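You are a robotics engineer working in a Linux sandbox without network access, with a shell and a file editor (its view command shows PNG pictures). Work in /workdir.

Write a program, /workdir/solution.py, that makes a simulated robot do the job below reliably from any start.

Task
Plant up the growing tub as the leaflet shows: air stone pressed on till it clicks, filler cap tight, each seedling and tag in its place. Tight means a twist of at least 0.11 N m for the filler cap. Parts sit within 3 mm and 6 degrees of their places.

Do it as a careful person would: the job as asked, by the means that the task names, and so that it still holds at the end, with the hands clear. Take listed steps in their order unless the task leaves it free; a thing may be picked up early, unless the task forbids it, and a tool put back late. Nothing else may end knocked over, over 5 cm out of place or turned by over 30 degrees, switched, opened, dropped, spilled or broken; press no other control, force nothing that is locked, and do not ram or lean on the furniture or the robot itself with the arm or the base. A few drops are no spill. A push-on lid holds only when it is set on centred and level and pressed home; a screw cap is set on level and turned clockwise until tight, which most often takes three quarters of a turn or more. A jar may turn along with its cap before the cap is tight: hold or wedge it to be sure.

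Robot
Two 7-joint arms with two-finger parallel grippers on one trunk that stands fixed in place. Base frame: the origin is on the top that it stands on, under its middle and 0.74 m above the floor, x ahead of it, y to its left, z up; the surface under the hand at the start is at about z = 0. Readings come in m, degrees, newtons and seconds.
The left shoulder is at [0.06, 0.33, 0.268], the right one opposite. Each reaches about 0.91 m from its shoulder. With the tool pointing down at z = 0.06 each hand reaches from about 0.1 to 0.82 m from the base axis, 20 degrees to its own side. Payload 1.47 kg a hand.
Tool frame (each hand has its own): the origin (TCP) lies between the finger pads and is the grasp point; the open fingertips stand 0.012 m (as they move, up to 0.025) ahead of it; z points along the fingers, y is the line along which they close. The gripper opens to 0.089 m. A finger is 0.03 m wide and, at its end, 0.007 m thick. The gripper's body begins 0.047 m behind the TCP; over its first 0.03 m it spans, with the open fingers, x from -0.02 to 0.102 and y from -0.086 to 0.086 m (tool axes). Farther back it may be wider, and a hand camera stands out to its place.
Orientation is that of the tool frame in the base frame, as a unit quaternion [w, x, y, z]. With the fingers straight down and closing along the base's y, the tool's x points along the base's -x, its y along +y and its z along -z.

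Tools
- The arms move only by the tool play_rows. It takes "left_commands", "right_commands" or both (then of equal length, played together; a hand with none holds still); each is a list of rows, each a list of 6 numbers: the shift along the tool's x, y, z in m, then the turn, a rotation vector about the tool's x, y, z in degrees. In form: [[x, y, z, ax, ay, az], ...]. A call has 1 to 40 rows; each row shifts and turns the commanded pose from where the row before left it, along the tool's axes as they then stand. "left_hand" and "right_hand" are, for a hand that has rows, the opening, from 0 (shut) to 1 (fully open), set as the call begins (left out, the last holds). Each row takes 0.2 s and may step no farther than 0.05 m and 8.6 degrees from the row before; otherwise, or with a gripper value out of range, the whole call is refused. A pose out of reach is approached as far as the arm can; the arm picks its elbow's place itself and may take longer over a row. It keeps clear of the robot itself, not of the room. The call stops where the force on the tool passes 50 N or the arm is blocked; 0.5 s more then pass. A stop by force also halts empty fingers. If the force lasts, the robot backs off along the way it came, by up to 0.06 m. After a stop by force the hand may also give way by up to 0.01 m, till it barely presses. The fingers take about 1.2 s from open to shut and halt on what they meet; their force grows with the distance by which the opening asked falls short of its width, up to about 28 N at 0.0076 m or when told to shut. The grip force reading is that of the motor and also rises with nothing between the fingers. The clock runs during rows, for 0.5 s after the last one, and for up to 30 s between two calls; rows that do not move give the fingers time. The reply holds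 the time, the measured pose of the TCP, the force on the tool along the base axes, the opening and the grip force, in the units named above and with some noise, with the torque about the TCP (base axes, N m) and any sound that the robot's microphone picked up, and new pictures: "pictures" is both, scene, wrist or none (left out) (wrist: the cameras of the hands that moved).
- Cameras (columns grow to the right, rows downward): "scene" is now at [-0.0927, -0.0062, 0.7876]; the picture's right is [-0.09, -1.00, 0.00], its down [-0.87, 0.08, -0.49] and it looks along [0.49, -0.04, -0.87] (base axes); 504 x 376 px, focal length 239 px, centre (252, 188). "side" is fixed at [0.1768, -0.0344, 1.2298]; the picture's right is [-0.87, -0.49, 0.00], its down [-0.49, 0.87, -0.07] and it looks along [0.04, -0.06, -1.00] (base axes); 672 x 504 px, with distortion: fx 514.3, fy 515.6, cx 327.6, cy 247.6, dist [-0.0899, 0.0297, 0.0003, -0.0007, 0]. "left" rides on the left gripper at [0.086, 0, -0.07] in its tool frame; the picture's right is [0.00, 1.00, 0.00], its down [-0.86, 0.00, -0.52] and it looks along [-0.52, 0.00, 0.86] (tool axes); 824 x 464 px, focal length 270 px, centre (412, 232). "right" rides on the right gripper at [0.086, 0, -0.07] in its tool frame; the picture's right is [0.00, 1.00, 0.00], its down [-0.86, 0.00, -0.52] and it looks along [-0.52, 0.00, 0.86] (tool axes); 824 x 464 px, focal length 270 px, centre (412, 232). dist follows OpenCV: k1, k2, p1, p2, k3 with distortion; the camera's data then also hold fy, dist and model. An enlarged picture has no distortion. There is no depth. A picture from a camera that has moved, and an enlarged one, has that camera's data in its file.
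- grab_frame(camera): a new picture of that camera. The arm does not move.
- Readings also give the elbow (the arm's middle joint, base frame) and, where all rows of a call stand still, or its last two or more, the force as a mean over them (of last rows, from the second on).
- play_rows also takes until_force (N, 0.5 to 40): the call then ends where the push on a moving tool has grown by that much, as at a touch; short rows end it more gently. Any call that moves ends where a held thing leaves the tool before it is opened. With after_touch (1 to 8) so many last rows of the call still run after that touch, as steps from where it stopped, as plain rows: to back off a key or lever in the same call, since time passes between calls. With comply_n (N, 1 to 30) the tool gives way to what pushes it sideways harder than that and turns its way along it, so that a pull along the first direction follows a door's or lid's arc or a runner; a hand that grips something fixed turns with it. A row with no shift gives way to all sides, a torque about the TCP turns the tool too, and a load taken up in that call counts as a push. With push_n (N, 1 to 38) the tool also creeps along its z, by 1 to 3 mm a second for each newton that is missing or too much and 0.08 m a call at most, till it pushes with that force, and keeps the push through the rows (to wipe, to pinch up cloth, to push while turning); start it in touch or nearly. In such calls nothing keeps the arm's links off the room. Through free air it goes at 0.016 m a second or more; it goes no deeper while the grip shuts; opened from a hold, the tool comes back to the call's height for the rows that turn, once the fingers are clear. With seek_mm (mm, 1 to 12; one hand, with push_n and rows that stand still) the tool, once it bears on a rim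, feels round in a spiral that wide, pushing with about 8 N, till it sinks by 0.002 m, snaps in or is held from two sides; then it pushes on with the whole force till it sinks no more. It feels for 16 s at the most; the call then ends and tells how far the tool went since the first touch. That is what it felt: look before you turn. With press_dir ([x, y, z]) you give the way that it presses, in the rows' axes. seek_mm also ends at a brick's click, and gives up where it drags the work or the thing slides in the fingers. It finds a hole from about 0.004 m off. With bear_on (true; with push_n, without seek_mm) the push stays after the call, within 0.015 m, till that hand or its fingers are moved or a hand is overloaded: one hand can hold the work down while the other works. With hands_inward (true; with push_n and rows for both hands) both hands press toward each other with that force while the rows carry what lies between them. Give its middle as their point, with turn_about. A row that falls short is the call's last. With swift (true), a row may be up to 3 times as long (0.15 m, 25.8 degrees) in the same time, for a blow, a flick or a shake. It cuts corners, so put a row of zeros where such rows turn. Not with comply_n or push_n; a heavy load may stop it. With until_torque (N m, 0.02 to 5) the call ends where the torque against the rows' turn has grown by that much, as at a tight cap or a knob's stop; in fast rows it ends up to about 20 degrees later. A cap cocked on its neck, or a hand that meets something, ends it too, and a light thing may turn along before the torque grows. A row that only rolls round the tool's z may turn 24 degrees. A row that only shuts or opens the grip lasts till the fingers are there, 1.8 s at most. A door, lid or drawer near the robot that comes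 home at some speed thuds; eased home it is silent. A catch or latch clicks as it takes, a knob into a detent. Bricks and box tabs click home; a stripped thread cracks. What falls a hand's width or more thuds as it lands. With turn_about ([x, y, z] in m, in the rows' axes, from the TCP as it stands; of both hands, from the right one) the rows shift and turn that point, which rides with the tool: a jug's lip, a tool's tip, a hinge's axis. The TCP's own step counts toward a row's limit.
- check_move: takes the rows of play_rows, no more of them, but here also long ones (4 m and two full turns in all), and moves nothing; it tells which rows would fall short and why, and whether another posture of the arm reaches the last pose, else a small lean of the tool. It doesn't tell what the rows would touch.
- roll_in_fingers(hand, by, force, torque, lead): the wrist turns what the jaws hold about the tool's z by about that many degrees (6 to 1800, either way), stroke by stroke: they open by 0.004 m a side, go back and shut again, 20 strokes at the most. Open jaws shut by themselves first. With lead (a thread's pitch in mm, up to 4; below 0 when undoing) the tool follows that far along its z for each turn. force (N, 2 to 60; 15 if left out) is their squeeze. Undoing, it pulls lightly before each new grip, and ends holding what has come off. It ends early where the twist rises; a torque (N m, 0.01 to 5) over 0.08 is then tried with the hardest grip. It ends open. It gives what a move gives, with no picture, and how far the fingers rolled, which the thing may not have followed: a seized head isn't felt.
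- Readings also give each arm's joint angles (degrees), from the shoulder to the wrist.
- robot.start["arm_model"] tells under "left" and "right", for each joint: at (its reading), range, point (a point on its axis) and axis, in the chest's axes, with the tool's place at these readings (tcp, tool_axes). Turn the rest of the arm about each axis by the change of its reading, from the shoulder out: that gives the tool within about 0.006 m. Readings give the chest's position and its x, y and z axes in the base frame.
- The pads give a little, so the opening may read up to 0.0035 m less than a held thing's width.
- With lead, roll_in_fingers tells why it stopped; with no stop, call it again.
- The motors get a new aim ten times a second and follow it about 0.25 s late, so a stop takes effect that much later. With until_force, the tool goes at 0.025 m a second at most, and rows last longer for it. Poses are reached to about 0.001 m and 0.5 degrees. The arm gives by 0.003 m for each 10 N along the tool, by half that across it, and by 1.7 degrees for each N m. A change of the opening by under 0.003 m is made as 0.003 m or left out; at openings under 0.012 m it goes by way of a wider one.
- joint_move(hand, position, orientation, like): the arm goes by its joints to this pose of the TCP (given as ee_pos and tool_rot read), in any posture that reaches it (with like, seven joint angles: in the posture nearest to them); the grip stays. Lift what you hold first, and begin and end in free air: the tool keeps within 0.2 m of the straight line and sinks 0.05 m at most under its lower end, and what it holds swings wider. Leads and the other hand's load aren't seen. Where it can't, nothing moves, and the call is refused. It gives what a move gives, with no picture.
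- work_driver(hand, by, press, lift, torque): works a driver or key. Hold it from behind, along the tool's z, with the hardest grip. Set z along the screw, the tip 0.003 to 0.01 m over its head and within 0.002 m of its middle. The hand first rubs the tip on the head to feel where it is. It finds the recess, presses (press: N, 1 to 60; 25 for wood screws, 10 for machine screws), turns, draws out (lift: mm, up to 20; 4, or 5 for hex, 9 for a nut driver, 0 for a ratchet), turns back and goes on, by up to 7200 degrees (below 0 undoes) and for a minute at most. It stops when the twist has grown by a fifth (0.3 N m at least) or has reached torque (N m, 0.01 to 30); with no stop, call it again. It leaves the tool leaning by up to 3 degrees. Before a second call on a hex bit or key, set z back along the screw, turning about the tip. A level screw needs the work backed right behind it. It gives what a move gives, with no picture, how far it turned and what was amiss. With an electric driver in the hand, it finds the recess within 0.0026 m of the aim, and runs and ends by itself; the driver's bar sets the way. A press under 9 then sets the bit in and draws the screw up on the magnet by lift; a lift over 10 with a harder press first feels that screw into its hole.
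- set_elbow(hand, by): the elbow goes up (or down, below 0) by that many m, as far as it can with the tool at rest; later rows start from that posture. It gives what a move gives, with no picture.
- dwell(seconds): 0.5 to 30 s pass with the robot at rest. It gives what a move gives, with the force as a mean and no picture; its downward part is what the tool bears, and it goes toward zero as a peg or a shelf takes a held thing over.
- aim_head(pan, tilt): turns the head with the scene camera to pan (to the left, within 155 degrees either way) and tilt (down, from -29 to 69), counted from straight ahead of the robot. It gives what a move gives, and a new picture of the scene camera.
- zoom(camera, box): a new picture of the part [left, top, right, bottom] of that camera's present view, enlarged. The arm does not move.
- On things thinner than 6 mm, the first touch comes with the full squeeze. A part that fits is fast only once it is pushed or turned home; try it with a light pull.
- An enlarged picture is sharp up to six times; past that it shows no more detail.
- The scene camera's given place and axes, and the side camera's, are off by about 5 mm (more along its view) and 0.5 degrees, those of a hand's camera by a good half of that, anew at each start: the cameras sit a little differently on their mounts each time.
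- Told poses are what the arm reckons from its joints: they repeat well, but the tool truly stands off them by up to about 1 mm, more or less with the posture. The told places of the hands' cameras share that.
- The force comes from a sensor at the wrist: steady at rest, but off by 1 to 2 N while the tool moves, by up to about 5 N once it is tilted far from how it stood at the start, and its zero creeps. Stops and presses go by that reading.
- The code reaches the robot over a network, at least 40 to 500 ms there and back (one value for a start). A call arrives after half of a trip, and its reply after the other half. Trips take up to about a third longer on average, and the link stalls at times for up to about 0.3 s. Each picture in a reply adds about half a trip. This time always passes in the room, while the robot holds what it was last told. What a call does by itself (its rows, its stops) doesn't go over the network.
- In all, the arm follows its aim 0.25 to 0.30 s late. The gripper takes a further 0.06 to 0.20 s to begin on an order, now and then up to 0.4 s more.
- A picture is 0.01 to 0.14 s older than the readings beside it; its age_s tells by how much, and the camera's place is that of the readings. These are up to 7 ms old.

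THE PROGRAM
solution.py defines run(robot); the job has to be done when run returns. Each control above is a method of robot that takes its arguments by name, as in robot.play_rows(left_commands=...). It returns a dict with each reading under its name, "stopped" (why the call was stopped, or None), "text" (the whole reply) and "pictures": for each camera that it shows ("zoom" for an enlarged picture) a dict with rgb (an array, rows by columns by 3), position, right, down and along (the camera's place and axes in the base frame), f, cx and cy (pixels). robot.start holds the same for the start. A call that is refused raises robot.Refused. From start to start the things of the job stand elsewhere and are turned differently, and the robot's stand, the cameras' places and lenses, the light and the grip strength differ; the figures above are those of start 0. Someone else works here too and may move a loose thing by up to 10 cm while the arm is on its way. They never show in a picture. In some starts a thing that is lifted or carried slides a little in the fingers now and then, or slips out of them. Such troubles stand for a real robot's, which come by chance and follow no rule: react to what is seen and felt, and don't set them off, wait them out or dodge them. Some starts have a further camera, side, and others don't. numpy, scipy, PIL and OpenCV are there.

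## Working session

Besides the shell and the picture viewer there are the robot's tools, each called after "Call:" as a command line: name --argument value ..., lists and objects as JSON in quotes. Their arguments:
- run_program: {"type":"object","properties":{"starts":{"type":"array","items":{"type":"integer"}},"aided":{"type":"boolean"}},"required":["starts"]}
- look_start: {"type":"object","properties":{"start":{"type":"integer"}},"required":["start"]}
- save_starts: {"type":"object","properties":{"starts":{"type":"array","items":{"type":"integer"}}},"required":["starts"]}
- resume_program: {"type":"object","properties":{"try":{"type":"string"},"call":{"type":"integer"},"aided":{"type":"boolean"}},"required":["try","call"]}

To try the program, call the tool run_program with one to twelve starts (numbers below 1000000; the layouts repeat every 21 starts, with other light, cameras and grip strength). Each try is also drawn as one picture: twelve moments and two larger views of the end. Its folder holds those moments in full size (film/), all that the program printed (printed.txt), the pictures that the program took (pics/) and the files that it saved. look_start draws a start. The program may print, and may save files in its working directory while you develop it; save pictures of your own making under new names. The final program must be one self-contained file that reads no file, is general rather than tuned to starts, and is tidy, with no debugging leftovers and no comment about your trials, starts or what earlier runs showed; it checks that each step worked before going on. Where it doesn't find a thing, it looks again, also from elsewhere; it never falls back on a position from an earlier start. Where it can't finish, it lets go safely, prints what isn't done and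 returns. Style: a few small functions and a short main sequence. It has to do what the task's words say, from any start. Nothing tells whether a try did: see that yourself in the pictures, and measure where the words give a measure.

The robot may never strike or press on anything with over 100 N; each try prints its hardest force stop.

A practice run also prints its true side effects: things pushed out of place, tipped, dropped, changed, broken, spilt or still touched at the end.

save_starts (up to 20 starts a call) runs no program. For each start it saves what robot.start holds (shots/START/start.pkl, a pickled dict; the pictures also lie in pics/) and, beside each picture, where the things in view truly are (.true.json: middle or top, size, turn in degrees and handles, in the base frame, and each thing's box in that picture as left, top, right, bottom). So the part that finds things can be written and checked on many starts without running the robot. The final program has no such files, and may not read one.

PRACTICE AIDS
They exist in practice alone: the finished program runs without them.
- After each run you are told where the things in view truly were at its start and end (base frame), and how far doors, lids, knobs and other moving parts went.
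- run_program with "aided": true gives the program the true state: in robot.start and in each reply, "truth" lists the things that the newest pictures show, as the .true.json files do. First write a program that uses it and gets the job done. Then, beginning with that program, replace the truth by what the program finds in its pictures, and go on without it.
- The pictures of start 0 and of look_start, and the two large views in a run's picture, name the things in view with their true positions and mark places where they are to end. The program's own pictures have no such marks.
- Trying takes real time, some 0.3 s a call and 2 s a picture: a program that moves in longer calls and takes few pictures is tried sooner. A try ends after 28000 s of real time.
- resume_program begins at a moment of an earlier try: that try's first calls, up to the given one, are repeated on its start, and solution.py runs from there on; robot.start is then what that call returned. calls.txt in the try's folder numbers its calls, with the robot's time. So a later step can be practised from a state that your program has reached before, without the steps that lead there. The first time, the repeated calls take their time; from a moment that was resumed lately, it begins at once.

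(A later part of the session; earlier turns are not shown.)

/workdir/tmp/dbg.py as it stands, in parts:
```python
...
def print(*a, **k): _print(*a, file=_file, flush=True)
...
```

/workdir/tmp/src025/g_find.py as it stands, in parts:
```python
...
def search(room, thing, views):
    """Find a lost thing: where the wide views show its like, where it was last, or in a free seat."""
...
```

Call:
run_program --starts '[94,55,63,64,65,66,67,68,69,70,71,72]' --aided true

```text
start 94: the program ran to its end; ended at 2433 s after 990 calls; force stops 0; side effects: pressed on glass frame with the arm or base; picture: runs/027_start94/film.png
truly, at the start (base frame, m): growing tub middle [0.263, 0.034, 0.043], turned 171.0 degrees; tub lid middle [0.492, 0.4, 0.02], turned 21.0 degrees; net pot middle [0.255, -0.222, 0.018], turned 100.0 degrees; green basil seedling middle [0.56, -0.31, 0.039], turned -118.0 degrees; control tag middle [0.456, -0.386, 0.046], turned -88.0 degrees; net pot middle [0.033, -0.118, 0.018], turned 148.0 degrees; green basil seedling middle [0.295, -0.14, 0.039], turned 164.0 degrees; experiment tag middle [0.453, -0.29, 0.046], turned -88.0 degrees; net pot middle [0.361, -0.337, 0.018], turned -91.0 degrees; purple basil seedling middle [0.385, -0.255, 0.039], turned -130.0 degrees; control tag middle [0.454, -0.338, 0.046], turned -88.0 degrees; net pot middle [0.206, -0.387, 0.018], turned -24.0 degrees; purple basil seedling middle [0.295, -0.378, 0.039], turned -125.0 degrees; experiment tag middle [0.457, -0.434, 0.046], turned -88.0 degrees; air stone middle [0.251, 0.287, 0.015], turned 109.0 degrees; filler cap middle [0.126, 0.23, 0.009], turned 33.0 degrees
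truly, at the end (base frame, m): growing tub middle [0.262, 0.034, 0.043], turned 170.0 degrees; tub lid middle [0.264, 0.042, 0.095], turned -10.0 degrees; net pot middle [0.336, -0.232, 0.018], turned 86.0 degrees; green basil seedling middle [0.56, -0.31, 0.039], turned -118.0 degrees; control tag middle [0.456, -0.386, 0.046], turned -88.0 degrees; net pot middle [-0.046, -0.161, 0.018], turned 144.0 degrees; green basil seedling middle [0.257, -0.167, 0.017], turned 125.0 degrees; experiment tag middle [0.453, -0.29, 0.046], turned -88.0 degrees; net pot middle [0.322, -0.011, 0.081], turned -61.0 degrees; purple basil seedling middle [0.307, -0.08, 0.017], turned -90.0 degrees; control tag middle [0.454, -0.338, 0.046], turned -88.0 degrees; net pot middle [0.206, -0.387, 0.018], turned -24.0 degrees; purple basil seedling middle [0.295, -0.378, 0.039], turned -125.0 degrees; experiment tag middle [0.457, -0.434, 0.046], turned -88.0 degrees; air stone middle [0.264, 0.042, 0.033], turned 75.0 degrees; filler cap middle [0.264, 0.042, 0.109], turned 83.0 degrees
calls 991 t None real 3777

start 55: the program ran to its end; ended at 2027 s after 1019 calls; force stops 0; side effects: none; picture: runs/027_start55/film.png
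truly, at the start (base frame, m): growing tub middle [0.308, -0.01, 0.043], turned -90.0 degrees; tub lid middle [0.345, 0.363, 0.02], turned -4.0 degrees; net pot middle [0.148, -0.109, 0.018], turned 145.0 degrees; green basil seedling middle [0.375, -0.295, 0.039], turned -10.0 degrees; control tag middle [0.528, -0.386, 0.046], turned -91.0 degrees; net pot middle [0.182, -0.248, 0.018], turned -167.0 degrees; green basil seedling middle [0.179, -0.468, 0.039], turned 80.0 degrees; experiment tag middle [0.53, -0.29, 0.046], turned -91.0 degrees; net pot middle [0.375, -0.475, 0.018], turned -72.0 degrees; purple basil seedling middle [0.25, -0.422, 0.039], turned -159.0 degrees; control tag middle [0.529, -0.338, 0.046], turned -91.0 degrees; net pot middle [0.282, -0.232, 0.018], turned -94.0 degrees; purple basil seedling middle [0.3, -0.329, 0.039], turned -133.0 degrees; experiment tag middle [0.527, -0.434, 0.046], turned -91.0 degrees; air stone middle [0.229, 0.219, 0.015], turned 76.0 degrees; filler cap middle [0.344, 0.218, 0.009], turned 23.0 degrees
truly, at the end (base frame, m): growing tub middle [0.308, -0.012, 0.043], turned -106.0 degrees; tub lid middle [0.301, -0.01, 0.095], turned -106.0 degrees; net pot middle [0.073, -0.017, 0.018], turned 76.0 degrees; green basil seedling middle [0.278, 0.066, 0.105], turned 32.0 degrees; control tag middle [0.417, -0.191, 0.001], turned 128.0 degrees; net pot middle [0.36, 0.042, 0.081], turned 97.0 degrees; green basil seedling middle [0.179, -0.468, 0.039], turned 80.0 degrees; experiment tag middle [0.307, -0.138, 0.123], turned 74.0 degrees; net pot middle [0.279, 0.066, 0.081], turned -36.0 degrees; purple basil seedling middle [0.25, -0.422, 0.039], turned -159.0 degrees; control tag middle [0.376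, 0.096, 0.123], turned 74.0 degrees; net pot middle [0.228, -0.215, 0.022], turned -68.0 degrees; purple basil seedling middle [0.361, 0.043, 0.105], turned -90.0 degrees; experiment tag middle [0.227, -0.115, 0.123], turned 74.0 degrees; air stone middle [0.301, -0.01, 0.033], turned -123.0 degrees; filler cap middle [0.301, -0.01, 0.109], turned 3.0 degrees
calls 1019 t None real 3111

start 63: the program ran to its end; ended at 5136 s after 2441 calls; force stops 0; side effects: none; picture: runs/027_start63/film.png
truly, at the start (base frame, m): growing tub middle [0.328, -0.049, 0.043], turned -99.0 degrees; tub lid middle [0.361, 0.358, 0.02], turned -96.0 degrees; net pot middle [0.138, -0.503, 0.018], turned -137.0 degrees; green basil seedling middle [0.132, -0.205, 0.039], turned -134.0 degrees; control tag middle [0.458, -0.385, 0.046], turned -88.0 degrees; net pot middle [0.322, -0.328, 0.018], turned -133.0 degrees; green basil seedling middle [0.314, -0.457, 0.039], turned 106.0 degrees; experiment tag middle [0.454, -0.289, 0.046], turned -88.0 degrees; net pot middle [0.406, -0.521, 0.018], turned -78.0 degrees; purple basil seedling middle [0.527, -0.29, 0.039], turned 132.0 degrees; control tag middle [0.456, -0.337, 0.046], turned -88.0 degrees; net pot middle [0.584, -0.404, 0.018], turned 109.0 degrees; purple basil seedling middle [0.217, -0.289, 0.039], turned -162.0 degrees; experiment tag middle [0.46, -0.433, 0.046], turned -88.0 degrees; air stone middle [0.124, 0.02, 0.015], turned 170.0 degrees; filler cap middle [0.213, 0.353, 0.009], turned -175.0 degrees
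truly, at the end (base frame, m): growing tub middle [0.328, -0.05, 0.043], turned -109.0 degrees; tub lid middle [0.321, -0.047, 0.095], turned -109.0 degrees; net pot middle [0.26, -0.095, 0.081], turned 134.0 degrees; green basil seedling middle [0.258, -0.095, 0.105], turned -169.0 degrees; control tag middle [0.318, 0.084, 0.123], turned 72.0 degrees; net pot middle [0.341, -0.123, 0.081], turned -120.0 degrees; green basil seedling middle [0.367, -0.329, 0.017], turned 154.0 degrees; experiment tag middle [0.321, -0.175, 0.123], turned -109.0 degrees; net pot middle [0.303, 0.03, 0.081], turned -44.0 degrees; purple basil seedling middle [0.42, -0.133, 0.017], turned -61.0 degrees; control tag middle [0.401, 0.056, 0.123], turned 71.0 degrees; net pot middle [0.382, 0.001, 0.081], turned 126.0 degrees; purple basil seedling middle [0.341, -0.123, 0.105], turned 119.0 degrees; experiment tag middle [0.242, -0.149, 0.123], turned 71.0 degrees; air stone middle [0.321, -0.047, 0.033], turned 97.0 degrees; filler cap middle [0.321, -0.047, 0.109], turned 46.0 degrees
calls 2442 t None real 7400

start 64: the program ran to its end; ended at 3403 s after 1536 calls; force stops 0; side effects: none; picture: runs/027_start64/film.png
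truly, at the start (base frame, m): growing tub middle [0.336, -0.268, 0.043], turned 68.0 degrees; tub lid middle [0.471, 0.109, 0.02], turned -62.0 degrees; net pot middle [0.359, -0.498, 0.018], turned -101.0 degrees; green basil seedling middle [0.293, -0.707, 0.039], turned -35.0 degrees; control tag middle [0.455, -0.674, 0.046], turned -90.0 degrees; net pot middle [0.098, -0.44, 0.018], turned 131.0 degrees; green basil seedling middle [0.185, -0.608, 0.039], turned -156.0 degrees; experiment tag middle [0.455, -0.578, 0.046], turned -90.0 degrees; net pot middle [0.323, -0.622, 0.018], turned 157.0 degrees; purple basil seedling middle [0.103, -0.713, 0.039], turned -120.0 degrees; control tag middle [0.455, -0.626, 0.046], turned -90.0 degrees; net pot middle [0.206, -0.792, 0.018], turned 145.0 degrees; purple basil seedling middle [0.624, -0.613, 0.039], turned -85.0 degrees; experiment tag middle [0.455, -0.722, 0.046], turned -90.0 degrees; air stone middle [0.271, 0.11, 0.015], turned -100.0 degrees; filler cap middle [0.095, 0.033, 0.009], turned 100.0 degrees
truly, at the end (base frame, m): growing tub middle [0.336, -0.267, 0.043], turned 65.0 degrees; tub lid middle [0.344, -0.27, 0.095], turned -115.0 degrees; net pot middle [0.444, -0.339, 0.022], turned -62.0 degrees; green basil seedling middle [0.357, -0.346, 0.105], turned 8.0 degrees; control tag middle [0.412, -0.619, 0.009], turned -58.0 degrees; net pot middle [0.411, -0.228, 0.081], turned 144.0 degrees; green basil seedling middle [0.412, -0.227, 0.105], turned 66.0 degrees; experiment tag middle [0.356, -0.141, 0.123], turned 66.0 degrees; net pot middle [0.278, -0.312, 0.081], turned -144.0 degrees; purple basil seedling middle [0.278, -0.313, 0.105], turned -161.0 degrees; control tag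 middle [0.255, -0.363, 0.123], turned 65.0 degrees; net pot middle [0.357, -0.347, 0.081], turned -95.0 degrees; purple basil seedling middle [0.624, -0.613, 0.039], turned -85.0 degrees; experiment tag middle [0.436, -0.177, 0.123], turned 65.0 degrees; air stone middle [0.343, -0.271, 0.033], turned -116.0 degrees; filler cap middle [0.344, -0.27, 0.109], turned 76.0 degrees
calls 1536 t None real 5002

start 65: the program ran to its end; ended at 3611 s after 1768 calls; force stops 0; side effects: none; picture: runs/027_start65/film.png
truly, at the start (base frame, m): growing tub middle [0.332, 0.065, 0.043], turned -171.0 degrees; tub lid middle [0.414, 0.385, 0.02], turned -178.0 degrees; net pot middle [0.193, -0.115, 0.018], turned 179.0 degrees; green basil seedling middle [0.264, -0.385, 0.039], turned 26.0 degrees; control tag middle [0.455, -0.374, 0.046], turned -90.0 degrees; net pot middle [0.357, -0.243, 0.018], turned 84.0 degrees; green basil seedling middle [0.334, -0.163, 0.039], turned -154.0 degrees; experiment tag middle [0.455, -0.278, 0.046], turned -90.0 degrees; net pot middle [0.176, -0.354, 0.018], turned 7.0 degrees; purple basil seedling middle [0.397, -0.318, 0.039], turned -28.0 degrees; control tag middle [0.455, -0.326, 0.046], turned -90.0 degrees; net pot middle [0.162, -0.231, 0.018], turned -148.0 degrees; purple basil seedling middle [0.633, -0.319, 0.039], turned 118.0 degrees; experiment tag middle [0.455, -0.422, 0.046], turned -90.0 degrees; air stone middle [0.255, 0.253, 0.015], turned 107.0 degrees; filler cap middle [0.165, 0.256, 0.009], turned -153.0 degrees
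truly, at the end (base frame, m): growing tub middle [0.328, 0.065, 0.043], turned -173.0 degrees; tub lid middle [0.328, 0.074, 0.095], turned -173.0 degrees; net pot middle [0.268, 0.022, 0.081], turned 91.0 degrees; green basil seedling middle [0.388, 0.123, 0.105], turned -39.0 degrees; control tag middle [0.408, -0.174, 0.001], turned -134.0 degrees; net pot middle [0.258, 0.107, 0.081], turned 72.0 degrees; green basil seedling middle [0.257, 0.108, 0.105], turned -89.0 degrees; experiment tag middle [0.213, 0.015, 0.123], turned -173.0 degrees; net pot middle [0.389, 0.124, 0.081], turned -19.0 degrees; purple basil seedling middle [0.136, -0.306, 0.017], turned 37.0 degrees; control tag middle [0.455, 0.044, 0.123], turned -173.0 degrees; net pot middle [0.4, 0.038, 0.081], turned 78.0 degrees; purple basil seedling middle [0.399, 0.039, 0.105], turned 154.0 degrees; experiment tag middle [0.202, 0.102, 0.123], turned -173.0 degrees; air stone middle [0.327, 0.073, 0.033], turned -33.0 degrees; filler cap middle [0.328, 0.074, 0.109], turned -35.0 degrees
calls 1767 t None real 5331

start 66: the program ran to its end; ended at 2435 s after 874 calls; force stops 0; side effects: none; picture: runs/027_start66/film.png
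truly, at the start (base frame, m): growing tub middle [0.312, -0.239, 0.043], turned 176.0 degrees; tub lid middle [0.391, 0.065, 0.02], turned -93.0 degrees; net pot middle [0.523, -0.737, 0.018], turned 129.0 degrees; green basil seedling middle [0.192, -0.682, 0.039], turned -75.0 degrees; control tag middle [0.413, -0.672, 0.046], turned -61.0 degrees; net pot middle [0.032, -0.566, 0.018], turned -82.0 degrees; green basil seedling middle [0.288, -0.605, 0.039], turned -164.0 degrees; experiment tag middle [0.366, -0.588, 0.046], turned -61.0 degrees; net pot middle [0.369, -0.445, 0.018], turned 76.0 degrees; purple basil seedling middle [0.568, -0.572, 0.039], turned -143.0 degrees; control tag middle [0.389, -0.63, 0.046], turned -61.0 degrees; net pot middle [0.062, -0.779, 0.018], turned -116.0 degrees; purple basil seedling middle [0.262, -0.388, 0.039], turned -135.0 degrees; experiment tag middle [0.436, -0.714, 0.046], turned -61.0 degrees; air stone middle [0.229, -0.004, 0.015], turned 135.0 degrees; filler cap middle [0.049, -0.149, 0.009], turned -123.0 degrees
truly, at the end (base frame, m): growing tub middle [0.312, -0.239, 0.043], turned 176.0 degrees; tub lid middle [0.396, 0.001, 0.064], turned -126.0 degrees; net pot middle [0.523, -0.737, 0.018], turned 129.0 degrees; green basil seedling middle [0.192, -0.682, 0.039], turned -75.0 degrees; control tag middle [0.413, -0.672, 0.046], turned -61.0 degrees; net pot middle [0.032, -0.566, 0.018], turned -82.0 degrees; green basil seedling middle [0.288, -0.605, 0.039], turned -164.0 degrees; experiment tag middle [0.366, -0.588, 0.046], turned -61.0 degrees; net pot middle [0.369, -0.445, 0.018], turned 76.0 degrees; purple basil seedling middle [0.568, -0.572, 0.039], turned -143.0 degrees; control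 tag middle [0.389, -0.63, 0.046], turned -61.0 degrees; net pot middle [0.062, -0.779, 0.018], turned -116.0 degrees; purple basil seedling middle [0.262, -0.388, 0.039], turned -135.0 degrees; experiment tag middle [0.436, -0.714, 0.046], turned -61.0 degrees; air stone middle [0.312, -0.231, 0.033], turned -58.0 degrees; filler cap middle [0.049, -0.149, 0.009], turned -123.0 degrees
calls 875 t None real 3808

start 67: the program ran to its end; ended at 3284 s after 1517 calls; force stops 0; side effects: none; picture: runs/027_start67/film.png
truly, at the start (base frame, m): growing tub middle [0.288, 0.142, 0.043], turned -96.0 degrees; tub lid middle [0.494, 0.447, 0.02], turned -19.0 degrees; net pot middle [0.549, -0.236, 0.018], turned -111.0 degrees; green basil seedling middle [0.332, -0.187, 0.039], turned -87.0 degrees; control tag middle [0.457, -0.273, 0.046], turned -94.0 degrees; net pot middle [0.183, -0.147, 0.018], turned 15.0 degrees; green basil seedling middle [0.618, -0.328, 0.039], turned 73.0 degrees; experiment tag middle [0.464, -0.178, 0.046], turned -94.0 degrees; net pot middle [0.063, -0.223, 0.018], turned -167.0 degrees; purple basil seedling middle [0.135, 0.023, 0.039], turned 82.0 degrees; control tag middle [0.46, -0.225, 0.046], turned -94.0 degrees; net pot middle [0.292, -0.387, 0.018], turned 107.0 degrees; purple basil seedling middle [0.332, -0.279, 0.039], turned -125.0 degrees; experiment tag middle [0.453, -0.321, 0.046], turned -94.0 degrees; air stone middle [0.438, 0.196, 0.015], turned -171.0 degrees; filler cap middle [0.279, 0.524, 0.009], turned -128.0 degrees
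truly, at the end (base frame, m): growing tub middle [0.286, 0.143, 0.043], turned -96.0 degrees; tub lid middle [0.279, 0.145, 0.095], turned -96.0 degrees; net pot middle [0.329, 0.206, 0.081], turned -30.0 degrees; green basil seedling middle [0.244, 0.215, 0.105], turned -158.0 degrees; control tag middle [0.247, 0.271, 0.123], turned -96.0 degrees; net pot middle [0.315, 0.074, 0.081], turned -36.0 degrees; green basil seedling middle [0.618, -0.328, 0.039], turned 73.0 degrees; experiment tag middle [0.308, 0.02, 0.123], turned -96.0 degrees; net pot middle [0.063, -0.223, 0.018], turned -167.0 degrees; purple basil seedling middle [0.314, 0.076, 0.105], turned -27.0 degrees; control tag middle [0.332, 0.262, 0.123], turned -96.0 degrees; net pot middle [0.243, 0.215, 0.081], turned 74.0 degrees; purple basil seedling middle [0.329, 0.205, 0.105], turned -72.0 degrees; experiment tag middle [0.224, 0.029, 0.123], turned -96.0 degrees; air stone middle [0.226, 0.244, 0.021], turned -1.0 degrees; filler cap middle [0.327, 0.211, 0.015], turned 70.0 degrees
calls 1514 t None real 4843

start 68: the program ran to its end; ended at 2663 s after 1249 calls; force stops 0; side effects: none; picture: runs/027_start68/film.png
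truly, at the start (base frame, m): growing tub middle [0.272, -0.127, 0.043], turned -1.0 degrees; tub lid middle [0.434, 0.297, 0.02], turned 99.0 degrees; net pot middle [0.189, -0.366, 0.018], turned 170.0 degrees; green basil seedling middle [0.325, -0.588, 0.039], turned 89.0 degrees; control tag middle [0.451, -0.49, 0.046], turned -90.0 degrees; net pot middle [0.291, -0.487, 0.018], turned 71.0 degrees; green basil seedling middle [0.45, -0.618, 0.039], turned 28.0 degrees; experiment tag middle [0.451, -0.394, 0.046], turned -90.0 degrees; net pot middle [0.136, -0.493, 0.018], turned -14.0 degrees; purple basil seedling middle [0.386, -0.587, 0.039], turned -102.0 degrees; control tag middle [0.451, -0.442, 0.046], turned -90.0 degrees; net pot middle [0.252, -0.586, 0.018], turned 152.0 degrees; purple basil seedling middle [0.299, -0.357, 0.039], turned 86.0 degrees; experiment tag middle [0.451, -0.538, 0.046], turned -90.0 degrees; air stone middle [0.315, 0.087, 0.015], turned 0.0 degrees; filler cap middle [0.179, 0.084, 0.009], turned 102.0 degrees
truly, at the end (base frame, m): growing tub middle [0.275, -0.127, 0.043], turned -15.0 degrees; tub lid middle [0.273, -0.133, 0.095], turned -15.0 degrees; net pot middle [0.349, -0.11, 0.081], turned 139.0 degrees; green basil seedling middle [0.327, -0.192, 0.105], turned -93.0 degrees; control tag middle [0.451, -0.49, 0.046], turned -90.0 degrees; net pot middle [0.327, -0.191, 0.081], turned 154.0 degrees; green basil seedling middle [0.451, -0.622, 0.039], turned 25.0 degrees; experiment tag middle [0.451, -0.394, 0.046], turned -90.0 degrees; net pot middle [0.221, -0.074, 0.081], turned 111.0 degrees; purple basil seedling middle [0.44, -0.59, 0.017], turned -61.0 degrees; control tag middle [0.451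, -0.442, 0.046], turned -90.0 degrees; net pot middle [0.2, -0.157, 0.081], turned -161.0 degrees; purple basil seedling middle [0.349, -0.109, 0.105], turned -3.0 degrees; experiment tag middle [0.451, -0.538, 0.046], turned -90.0 degrees; air stone middle [0.273, -0.134, 0.033], turned -44.0 degrees; filler cap middle [0.273, -0.133, 0.109], turned -149.0 degrees
calls 1250 t None real 4086

start 69: the program ran to its end; ended at 2541 s after 1237 calls; force stops 0; side effects: none; picture: runs/027_start69/film.png
truly, at the start (base frame, m): growing tub middle [0.357, 0.061, 0.043], turned 92.0 degrees; tub lid middle [0.396, 0.435, 0.02], turned 170.0 degrees; net pot middle [0.539, -0.252, 0.018], turned -154.0 degrees; green basil seedling middle [0.144, -0.048, 0.039], turned 175.0 degrees; control tag middle [0.455, -0.274, 0.046], turned -90.0 degrees; net pot middle [0.181, -0.164, 0.018], turned 91.0 degrees; green basil seedling middle [0.285, -0.211, 0.039], turned 65.0 degrees; experiment tag middle [0.455, -0.178, 0.046], turned -90.0 degrees; net pot middle [0.338, -0.304, 0.018], turned 46.0 degrees; purple basil seedling middle [0.238, -0.276, 0.039], turned -18.0 degrees; control tag middle [0.455, -0.226, 0.046], turned -90.0 degrees; net pot middle [0.052, -0.198, 0.018], turned -6.0 degrees; purple basil seedling middle [0.237, -0.347, 0.039], turned -67.0 degrees; experiment tag middle [0.455, -0.322, 0.046], turned -90.0 degrees; filler cap middle [0.156, 0.215, 0.009], turned 18.0 degrees; tag holder middle [0.455, -0.25, 0.013], turned -90.0 degrees
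truly, at the end (base frame, m): growing tub middle [0.357, 0.061, 0.043], turned 92.0 degrees; tub lid middle [0.366, 0.061, 0.095], turned 92.0 degrees; net pot middle [0.407, 0.129, 0.081], turned -118.0 degrees; green basil seedling middle [0.406, 0.128, 0.105], turned -136.0 degrees; control tag middle [0.412, -0.058, 0.123], turned -88.0 degrees; net pot middle [0.126, -0.225, 0.022], turned -37.0 degrees; green basil seedling middle [0.413, -0.003, 0.105], turned 93.0 degrees; experiment tag middle [0.316, 0.181, 0.123], turned -88.0 degrees; net pot middle [0.326, -0.005, 0.081], turned 73.0 degrees; purple basil seedling middle [0.326, -0.007, 0.105], turned 120.0 degrees; control tag middle [0.326, -0.062, 0.123], turned -88.0 degrees; net pot middle [0.412, -0.003, 0.081], turned -38.0 degrees; purple basil seedling middle [0.237, -0.347, 0.039], turned -67.0 degrees; experiment tag middle [0.404, 0.185, 0.123], turned -88.0 degrees; air stone middle [0.365, 0.062, 0.033], turned 98.0 degrees; filler cap middle [0.257, 0.128, 0.02], turned -104.0 degrees
calls 1226 t None real 4105

start 70: the program ran to its end; ended at 4006 s after 1900 calls; force stops 0; side effects: none; picture: runs/027_start70/film.png
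truly, at the start (base frame, m): growing tub middle [0.242, -0.285, 0.043], turned 86.0 degrees; tub lid middle [0.398, 0.072, 0.02], turned -8.0 degrees; net pot middle [0.159, -0.802, 0.018], turned 123.0 degrees; green basil seedling middle [0.358, -0.721, 0.039], turned 12.0 degrees; control tag middle [0.455, -0.674, 0.046], turned -90.0 degrees; net pot middle [0.139, -0.549, 0.018], turned -163.0 degrees; green basil seedling middle [0.181, -0.707, 0.039], turned 168.0 degrees; experiment tag middle [0.455, -0.578, 0.046], turned -90.0 degrees; net pot middle [0.302, -0.559, 0.018], turned -122.0 degrees; purple basil seedling middle [0.278, -0.66, 0.039], turned -149.0 degrees; control tag middle [0.455, -0.626, 0.046], turned -90.0 degrees; net pot middle [0.589, -0.754, 0.018], turned -62.0 degrees; purple basil seedling middle [0.443, -0.478, 0.039], turned 112.0 degrees; experiment tag middle [0.455, -0.722, 0.046], turned -90.0 degrees; air stone middle [0.068, -0.141, 0.015], turned 144.0 degrees; filler cap middle [0.132, -0.064, 0.009], turned 114.0 degrees
truly, at the end (base frame, m): growing tub middle [0.243, -0.283, 0.043], turned 83.0 degrees; tub lid middle [0.252, -0.285, 0.095], turned 83.0 degrees; net pot middle [0.203, -0.346, 0.081], turned 86.0 degrees; green basil seedling middle [0.287, -0.354, 0.105], turned 49.0 degrees; control tag middle [0.281, -0.411, 0.123], turned -97.0 degrees; net pot middle [0.218, -0.214, 0.081], turned -176.0 degrees; green basil seedling middle [0.303, -0.224, 0.105], turned 159.0 degrees; experiment tag middle [0.224, -0.158, 0.123], turned 83.0 degrees; net pot middle [0.302, -0.223, 0.081], turned -49.0 degrees; purple basil seedling middle [0.203, -0.345, 0.105], turned -82.0 degrees; control tag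 middle [0.29, -0.515, 0.013], turned 7.0 degrees; net pot middle [0.288, -0.355, 0.081], turned -27.0 degrees; purple basil seedling middle [0.217, -0.214, 0.105], turned 87.0 degrees; experiment tag middle [0.309, -0.168, 0.123], turned 83.0 degrees; air stone middle [0.138, -0.304, 0.014], turned 86.0 degrees; filler cap middle [0.252, -0.285, 0.109], turned 135.0 degrees
calls 1901 t None real 5780

start 71: the program ran to its end; ended at 4262 s after 1691 calls; force stops 0; side effects: none; picture: runs/027_start71/film.png
truly, at the start (base frame, m): growing tub middle [0.228, -0.089, 0.043], turned 69.0 degrees; tub lid middle [0.383, 0.263, 0.02], turned -89.0 degrees; net pot middle [0.421, -0.075, 0.018], turned -92.0 degrees; green basil seedling middle [0.456, -0.334, 0.039], turned -49.0 degrees; control tag middle [0.469, -0.497, 0.046], turned -104.0 degrees; net pot middle [0.306, -0.579, 0.018], turned 159.0 degrees; green basil seedling middle [0.189, -0.319, 0.039], turned -58.0 degrees; experiment tag middle [0.492, -0.404, 0.046], turned -104.0 degrees; net pot middle [0.167, -0.428, 0.018], turned -122.0 degrees; purple basil seedling middle [0.383, -0.584, 0.039], turned 10.0 degrees; control tag middle [0.481, -0.45, 0.046], turned -104.0 degrees; net pot middle [0.278, -0.476, 0.018], turned 152.0 degrees; purple basil seedling middle [0.273, -0.312, 0.039], turned -23.0 degrees; experiment tag middle [0.458, -0.544, 0.046], turned -104.0 degrees; air stone middle [0.156, 0.175, 0.015], turned 108.0 degrees; filler cap middle [0.204, 0.272, 0.009], turned 144.0 degrees
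truly, at the end (base frame, m): growing tub middle [0.227, -0.086, 0.043], turned 62.0 degrees; tub lid middle [0.235, -0.089, 0.095], turned -117.0 degrees; net pot middle [0.227, -0.011, 0.081], turned -103.0 degrees; green basil seedling middle [0.456, -0.334, 0.039], turned -49.0 degrees; control tag middle [0.47, -0.497, 0.046], turned -104.0 degrees; net pot middle [0.243, -0.168, 0.081], turned -157.0 degrees; green basil seedling middle [0.422, -0.334, 0.017], turned 160.0 degrees; experiment tag middle [0.444, -0.204, 0.001], turned -108.0 degrees; net pot middle [0.281, -0.259, 0.022], turned -31.0 degrees; purple basil seedling middle [0.167, -0.128, 0.105], turned 117.0 degrees; control tag middle [0.481, -0.45, 0.046], turned -104.0 degrees; net pot middle [0.167, -0.127, 0.081], turned -172.0 degrees; purple basil seedling middle [0.227, -0.012, 0.105], turned -86.0 degrees; experiment tag middle [0.477, -0.233, 0.003], turned -5.0 degrees; air stone middle [0.235, -0.09, 0.033], turned -97.0 degrees; filler cap middle [0.235, -0.089, 0.109], turned 141.0 degrees
calls 1691 t None real 5634

start 72: the program ran to its end; ended at 4341 s after 1945 calls; force stops 0; side effects: none; picture: runs/027_start72/film.png
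truly, at the start (base frame, m): growing tub middle [0.28, -0.109, 0.043], turned -137.0 degrees; tub lid middle [0.424, 0.225, 0.02], turned -170.0 degrees; net pot middle [0.053, -0.449, 0.018], turned 118.0 degrees; green basil seedling middle [0.617, -0.51, 0.039], turned 152.0 degrees; control tag middle [0.447, -0.575, 0.046], turned -93.0 degrees; net pot middle [0.206, -0.391, 0.018], turned 158.0 degrees; green basil seedling middle [0.364, -0.7, 0.039], turned 107.0 degrees; experiment tag middle [0.453, -0.479, 0.046], turned -93.0 degrees; net pot middle [0.081, -0.561, 0.018], turned 22.0 degrees; purple basil seedling middle [0.354, -0.36, 0.039], turned -154.0 degrees; control tag middle [0.45, -0.527, 0.046], turned -93.0 degrees; net pot middle [0.192, -0.599, 0.018], turned -170.0 degrees; purple basil seedling middle [0.331, -0.579, 0.039], turned 42.0 degrees; experiment tag middle [0.444, -0.623, 0.046], turned -93.0 degrees; air stone middle [0.172, 0.235, 0.015], turned 94.0 degrees; filler cap middle [0.216, 0.132, 0.009], turned 118.0 degrees
truly, at the end (base frame, m): growing tub middle [0.28, -0.108, 0.043], turned -137.0 degrees; tub lid middle [0.274, -0.101, 0.095], turned -137.0 degrees; net pot middle [0.196, -0.114, 0.081], turned -119.0 degrees; green basil seedling middle [0.196, -0.115, 0.105], turned -104.0 degrees; control tag middle [0.337, 0.012, 0.123], turned 43.0 degrees; net pot middle [0.256, -0.177, 0.081], turned -8.0 degrees; green basil seedling middle [0.293, -0.024, 0.105], turned -133.0 degrees; experiment tag middle [0.291, -0.245, 0.034], turned 2.0 degrees; net pot middle [0.294, -0.024, 0.081], turned -147.0 degrees; purple basil seedling middle [0.255, -0.178, 0.105], turned -55.0 degrees; control tag middle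 [0.392, -0.049, 0.123], turned 43.0 degrees; net pot middle [0.353, -0.088, 0.081], turned -133.0 degrees; purple basil seedling middle [0.352, -0.087, 0.105], turned 131.0 degrees; experiment tag middle [0.155, -0.152, 0.123], turned 43.0 degrees; air stone middle [0.274, -0.102, 0.033], turned -44.0 degrees; filler cap middle [0.307, -0.004, 0.015], turned 76.0 degrees
calls 1946 t None real 6066
```

```bash
cd /workdir; cat > tmp/drops.py <<'E'
import sys,glob,re
AB={'is not in the fingers':'empty','not where it was put':'notput','not where it was':'notthere','something is in the way':'way','no arm can':'noplan','not in sight':'nosight','slipped out':'slip','finds nothing':'norest','does not go':'nogo','no free way':'noroute','finds no way':'refused','stopped on its way':'stopped','did not screw':'noscrew','did not click':'noclick','not sit level':'unlevel','shifted':'shifted'}
for d in sorted(glob.glob('/workdir/runs/'+sys.argv[1]+'*')):
    out='== '+d[-7:]; on=False; cur=None; n=0
    for l in open(d+'/notes.txt'):
        m=re.match(r'\s*\[(\d+)\]',l); n=int(m[1]) if m else n
        if l.startswith('DROP'):
            w=l.split('[')[0].split(); cur=' '.join(w[1:-1]); out+=f'\n {n} {cur.split()[-1]} {w[-1]}:'; skip=True; on=True
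        elif 'CARRY' in l:
            m=re.search(r'CARRY (.*) (left|right) (\S+) -> (\S+) lean (\S+) (\S+) (\S+)',l)
            if on and m[1]==cur: out+=f' C{n}({float(m[3]):.0f}>{float(m[4]):.0f} l{float(m[5]):.0f} s{float(m[7]):.0f})'
            else: on=False
        elif l.startswith('SETBACK'):
            a=next((v for k,v in AB.items() if k in l),l.strip())
            if on and skip: skip=False
            elif on: out+=' '+a
            else: out+=f' <{n} {a}>'
        elif ' identify ' in l and on:
            m=re.search(r'identify (.*) d=.*?/(\S+)(?: ERR=\[(.*)\] tilt (\S+))?.* (\S+) (\d+) (.*)$',l)
            if m[1]==cur and float(m[5])>.7:
                e=max(abs(float(x)) for x in m[3].split()) if m[3] else -1
                s=f' i[{float(m[2]):.0f}/{m[4]} e{e:.0f}{" "+m[7][:3] if m[7] else ""}]'
                if s not in out[-60:]: out+=s
        elif l.startswith('GAVE UP'): out+=' GAVEUP'; on=False
        elif 'Traceback' in l: out+=' TRACEBACK'
        elif 'Error' in l: out+=' '+l.strip()[:80]
    print(out)
E
python3 tmp/drops.py 027
```

```text
== start55 <75 notthere>
 249 pot moving: i[74/74 e0] noplan noplan i[74/74 e1] noplan GAVEUP
 386 pot moving: noplan noplan i[74/74 e0] noplan GAVEUP <561 way> <785 slip> <871 noplan> <954 noplan> <1016 noplan> GAVEUP
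== start63
 75 stone low: i[0/0 e1] C128(0>0 l0 s13)
 233 cap high: C277(0>0 l0 s11)
 314 pot way: i[0/0 e0] C357(0>0 l0 s14)
 372 pot way: C416(0>0 l0 s14) C440(0>0 l36 s6) C466(0>0 l0 s12) C489(0>0 l0 s14)
 504 pot over: i[0/0 e1 lid] C547(0>0 l0 s14)
 656 seedling way: i[86/86 e0] C723(86>86 l12 s6) i[86/86 e1] C767(86>0 l58 s6) i[0/0 e0] C813(0>0 l0 s14)
 852 seedling way: i[86/86 e2] noplan i[86/86 e1] noroute noroute noroute GAVEUP <1370 noroute> <1500 noroute> <1631 noroute>
 1791 seedling low: i[86/86 e1] C1972(86>86 l0 s0) GAVEUP
 2025 tag low: i[0/0 e1 tag] C2182(0>0 l0 s13) C2206(0>0 l0 s14) <2265 slip>
== start64
 176 pot way: i[74/74 e0] i[74/74 e1] i[74/74 e2] noplan noplan noplan GAVEUP
 675 pot moving: i[67/67 e2] C718(67>0 l2 s10) i[0/0 e1] C762(0>0 l0 s14) C786(0>0 l0 s12) C810(0>0 l0 s14)
 847 seedling moving: i[86/86 e0] C932(86>0 l12 s9) i[0/0 e1] C976(0>0 l0 s14)
 1013 seedling moving: i[86/86 e0] C1077(86>0 l12 s8) i[0/0 e1] C1122(0>0 l0 s11)
 1159 seedling over: i[0/0 e1 lid]
 1230 tag low: i[0/0 e1 tag] C1280(0>0 l0 s14) C1304(0>0 l0 s14)
 1366 tag way: i[104/103 e1] C1409(104>0 l48 s7) empty C1464(104>0 l48 s7) empty i[104/103 e1] C1519(104>0 l48 s7) empty GAVEUP
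== start65
 82 stone over: i[0/0 e1 tub] C124(0>0 l0 s14) <176 notthere>
 255 lid over: i[0/0 e0 tub]
 335 cap low: i[0/0 e0] C378(0>0 l0 s11)
 416 pot over: i[0/0 e0 lid] C460(0>0 l24 s10) C483(0>0 l0 s14)
 497 pot high: i[74/74 e1] C541(74>74 l12 s4) C585(74>0 l12 s7) i[0/0 e0] C630(0>0 l0 s14) C654(0>0 l12 s11) C677(0>0 l24 s4) C701(0>0 l0 s13)
 709 pot low: i[0/0 e0] C758(0>0 l0 s13)
 790 seedling low: i[86/86 e1] noplan noplan noplan noplan GAVEUP
 1184 seedling high: i[86/86 e2] C1271(86>0 l12 s9) i[0/0 e0] C1318(0>0 l0 s13)
 1354 seedling low: i[0/0 e1] C1421(0>0 l0 s14)
 1578 tag way: i[90/90 e0] C1642(90>0 l24 s5) empty C1695(90>0 l24 s5) empty i[90/90 e1] C1750(90>0 l24 s6) empty GAVEUP
== start66
 82 stone way: i[0/0 e1] C127(0>0 l0 s13)
 179 lid way: nosight nosight nosight nosight GAVEUP
== start67 <73 notthere>
 129 stone moving: i[90/90 e1] i[88/90 e1] noplan noplan GAVEUP
 424 cap way: i[152/0 e127] C487(152>90 l7 s7) empty i[152/0 e137] C585(152>90 l12 s7) empty i[151/0 e127] i[152/0 e127] C680(152>90 l8 s7) empty GAVEUP <717 refused> <855 nosight> <983 nosight> <1109 nosight> <1229 nosight> GAVEUP
 1245 pot over: i[0/0 e1 lid] C1286(0>0 l12 s11)
 1301 pot over:
== start68
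 76 stone low: i[0/0 e0] C127(0>0 l0 s14)
 140 stone high: C184(0>0 l0 s14)
 266 cap moving: i[180/180 e0] C310(180>90 l24 s7) i[90/90 e1] C357(90>0 l24 s8) i[0/0 e1] C404(0>0 l0 s11)
 418 cap way: C461(0>0 l0 s11)
 521 pot way: i[0/0 e1] C564(0>0 l0 s14)
 572 pot low: i[0/0 e0] C623(0>0 l0 s14) C647(0>0 l0 s14) C671(0>0 l12 s9) C694(0>0 l0 s12)
 708 pot moving: i[180/180 e1] C751(180>74 l36 s-1) i[74/74 e1] C795(74>0 l0 s9) i[0/0 e0] C839(0>0 l12 s12)
 874 seedling low: i[86/86 e1] C940(86>0 l12 s8) i[0/0 e0] C984(0>0 l0 s14)
 1021 seedling over: i[0/0 e0 lid]
 1097 seedling low: noroute noroute noroute noroute noroute GAVEUP <1228 noroute> <1228 noroute> <1228 noroute> <1228 noroute> <1228 noroute> GAVEUP <1228 noroute> <1228 noroute> <1228 noroute> <1228 noroute> <1228 noroute> GAVEUP <1228 noroute> <1228 noroute> <1228 noroute> <1228 noroute> <1228 noroute> GAVEUP
== start69
 193 cap high: i[90/90 e1] C236(90>0 l36 s-7) way i[152/90 e135] C307(152>90 l7 s7) empty C382(152>90 l8 s7) empty GAVEUP
 404 pot low: i[74/74 e1] C438(74>74 l36 s-7) refused C467(74>74 l36 s-15) refused i[74/74 e1] C495(74>74 l36 s-24) refused GAVEUP
 623 seedling way: i[86/86 e1] C713(86>86 l24 s-21) C758(86>0 l24 s7) i[0/0 e0] C803(0>0 l12 s10)
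 863 tag high: i[11/11 e1 tag] C904(11>0 l1 s14) i[5/4 e1 lid] C950(0>0 l0 s13)
 964 tag high: i[11/11 e1 tag] C1005(11>0 l2 s13) i[0/0 e1 lid] <1158 nogo>
== start70
 81 stone way: i[88/90 e1] i[90/90 e13] i[65/90 e9] noplan i[90/90 e0] noplan i[42/90 e48] C588(42>90 l24 s-13) way GAVEUP
 770 seedling way: i[86/86 e1] C835(86>0 l48 s6) i[0/0 e0] C880(0>0 l12 s10)
 916 seedling high: i[86/86 e1] C980(86>86 l0 s7) C1024(86>0 l24 s7) i[0/0 e0] C1068(0>0 l0 s14)
 1199 tag way: i[88/77 e73] i[104/77 e114] noplan nosight nosight nosight GAVEUP
== start71
 82 stone moving: i[90/90 e1] C135(90>90 l12 s4) C180(90>90 l24 s6) C225(90>0 l24 s7) i[0/0 e0] C271(0>0 l12 s10)
 394 pot low: C445(0>0 l0 s14) C469(0>0 l24 s11) C493(0>0 l0 s14)
 508 pot moving: i[74/74 e2] noplan i[74/74 e1] noplan noplan GAVEUP
 787 seedling moving: i[86/86 e2] noplan i[86/86 e1] noplan noplan noplan GAVEUP
 1328 tag way: i[90/90 e1] C1371(90>0 l24 s10) empty i[90/90 e0] C1428(90>0 l24 s10) empty i[90/90 e1] C1485(90>0 l24 s10) empty GAVEUP
 1516 tag way: C1559(90>0 l24 s10) empty i[90/90 e1] C1616(90>0 l24 s10) empty C1673(90>0 l24 s10) empty GAVEUP
== start72
 99 stone low: i[0/0 e1] C151(0>0 l0 s13)
 236 cap moving: i[154/180 e112] C346(154>90 l16 s4) empty i[149/180 e173] C401(149>90 l24 s4) empty i[143/180 e174] C478(143>90 l26 s7) empty GAVEUP
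 530 pot high: i[74/74 e1] C573(74>74 l24 s4) i[74/74 e0] C618(74>0 l12 s10) i[0/0 e1] C664(0>0 l0 s14) notthere i[0/0 e0] C735(0>0 l0 s14) C759(0>0 l36 s7) notthere i[0/0 e1] C810(0>0 l12 s10) C833(0>0 l0 s14)
 845 pot low: C890(0>0 l0 s14) C913(0>0 l0 s10)
 950 seedling way: i[86/86 e2] C1036(86>86 l0 s7) i[86/86 e1] C1081(86>0 l12 s9) i[0/0 e1] C1125(0>0 l0 s12)
 1140 seedling way: i[86/86 e2] C1206(86>0 l12 s9) i[0/0 e1] C1251(0>0 l0 s12)
 1360 tag moving: nosight nosight nosight nosight GAVEUP
== start94
 119 lid low: i[0/0 e1] C168(0>0 l0 s14)
 250 cap moving: C294(0>0 l0 s11) <326 notthere> <351 stopped> <372 stopped>
 414 pot low: i[180/180 e1] GAVEUP <464 noplan> <504 noplan> <545 noplan> <586 noplan> GAVEUP <610 noroute> <610 noroute> <610 noroute> <610 noroute> <695 stopped> GAVEUP <696 noroute> <696 noroute> <696 noroute> <697 stopped> <697 noroute>
 775 seedling way: i[86/86 e1] i[86/86 e2] noplan GAVEUP
```

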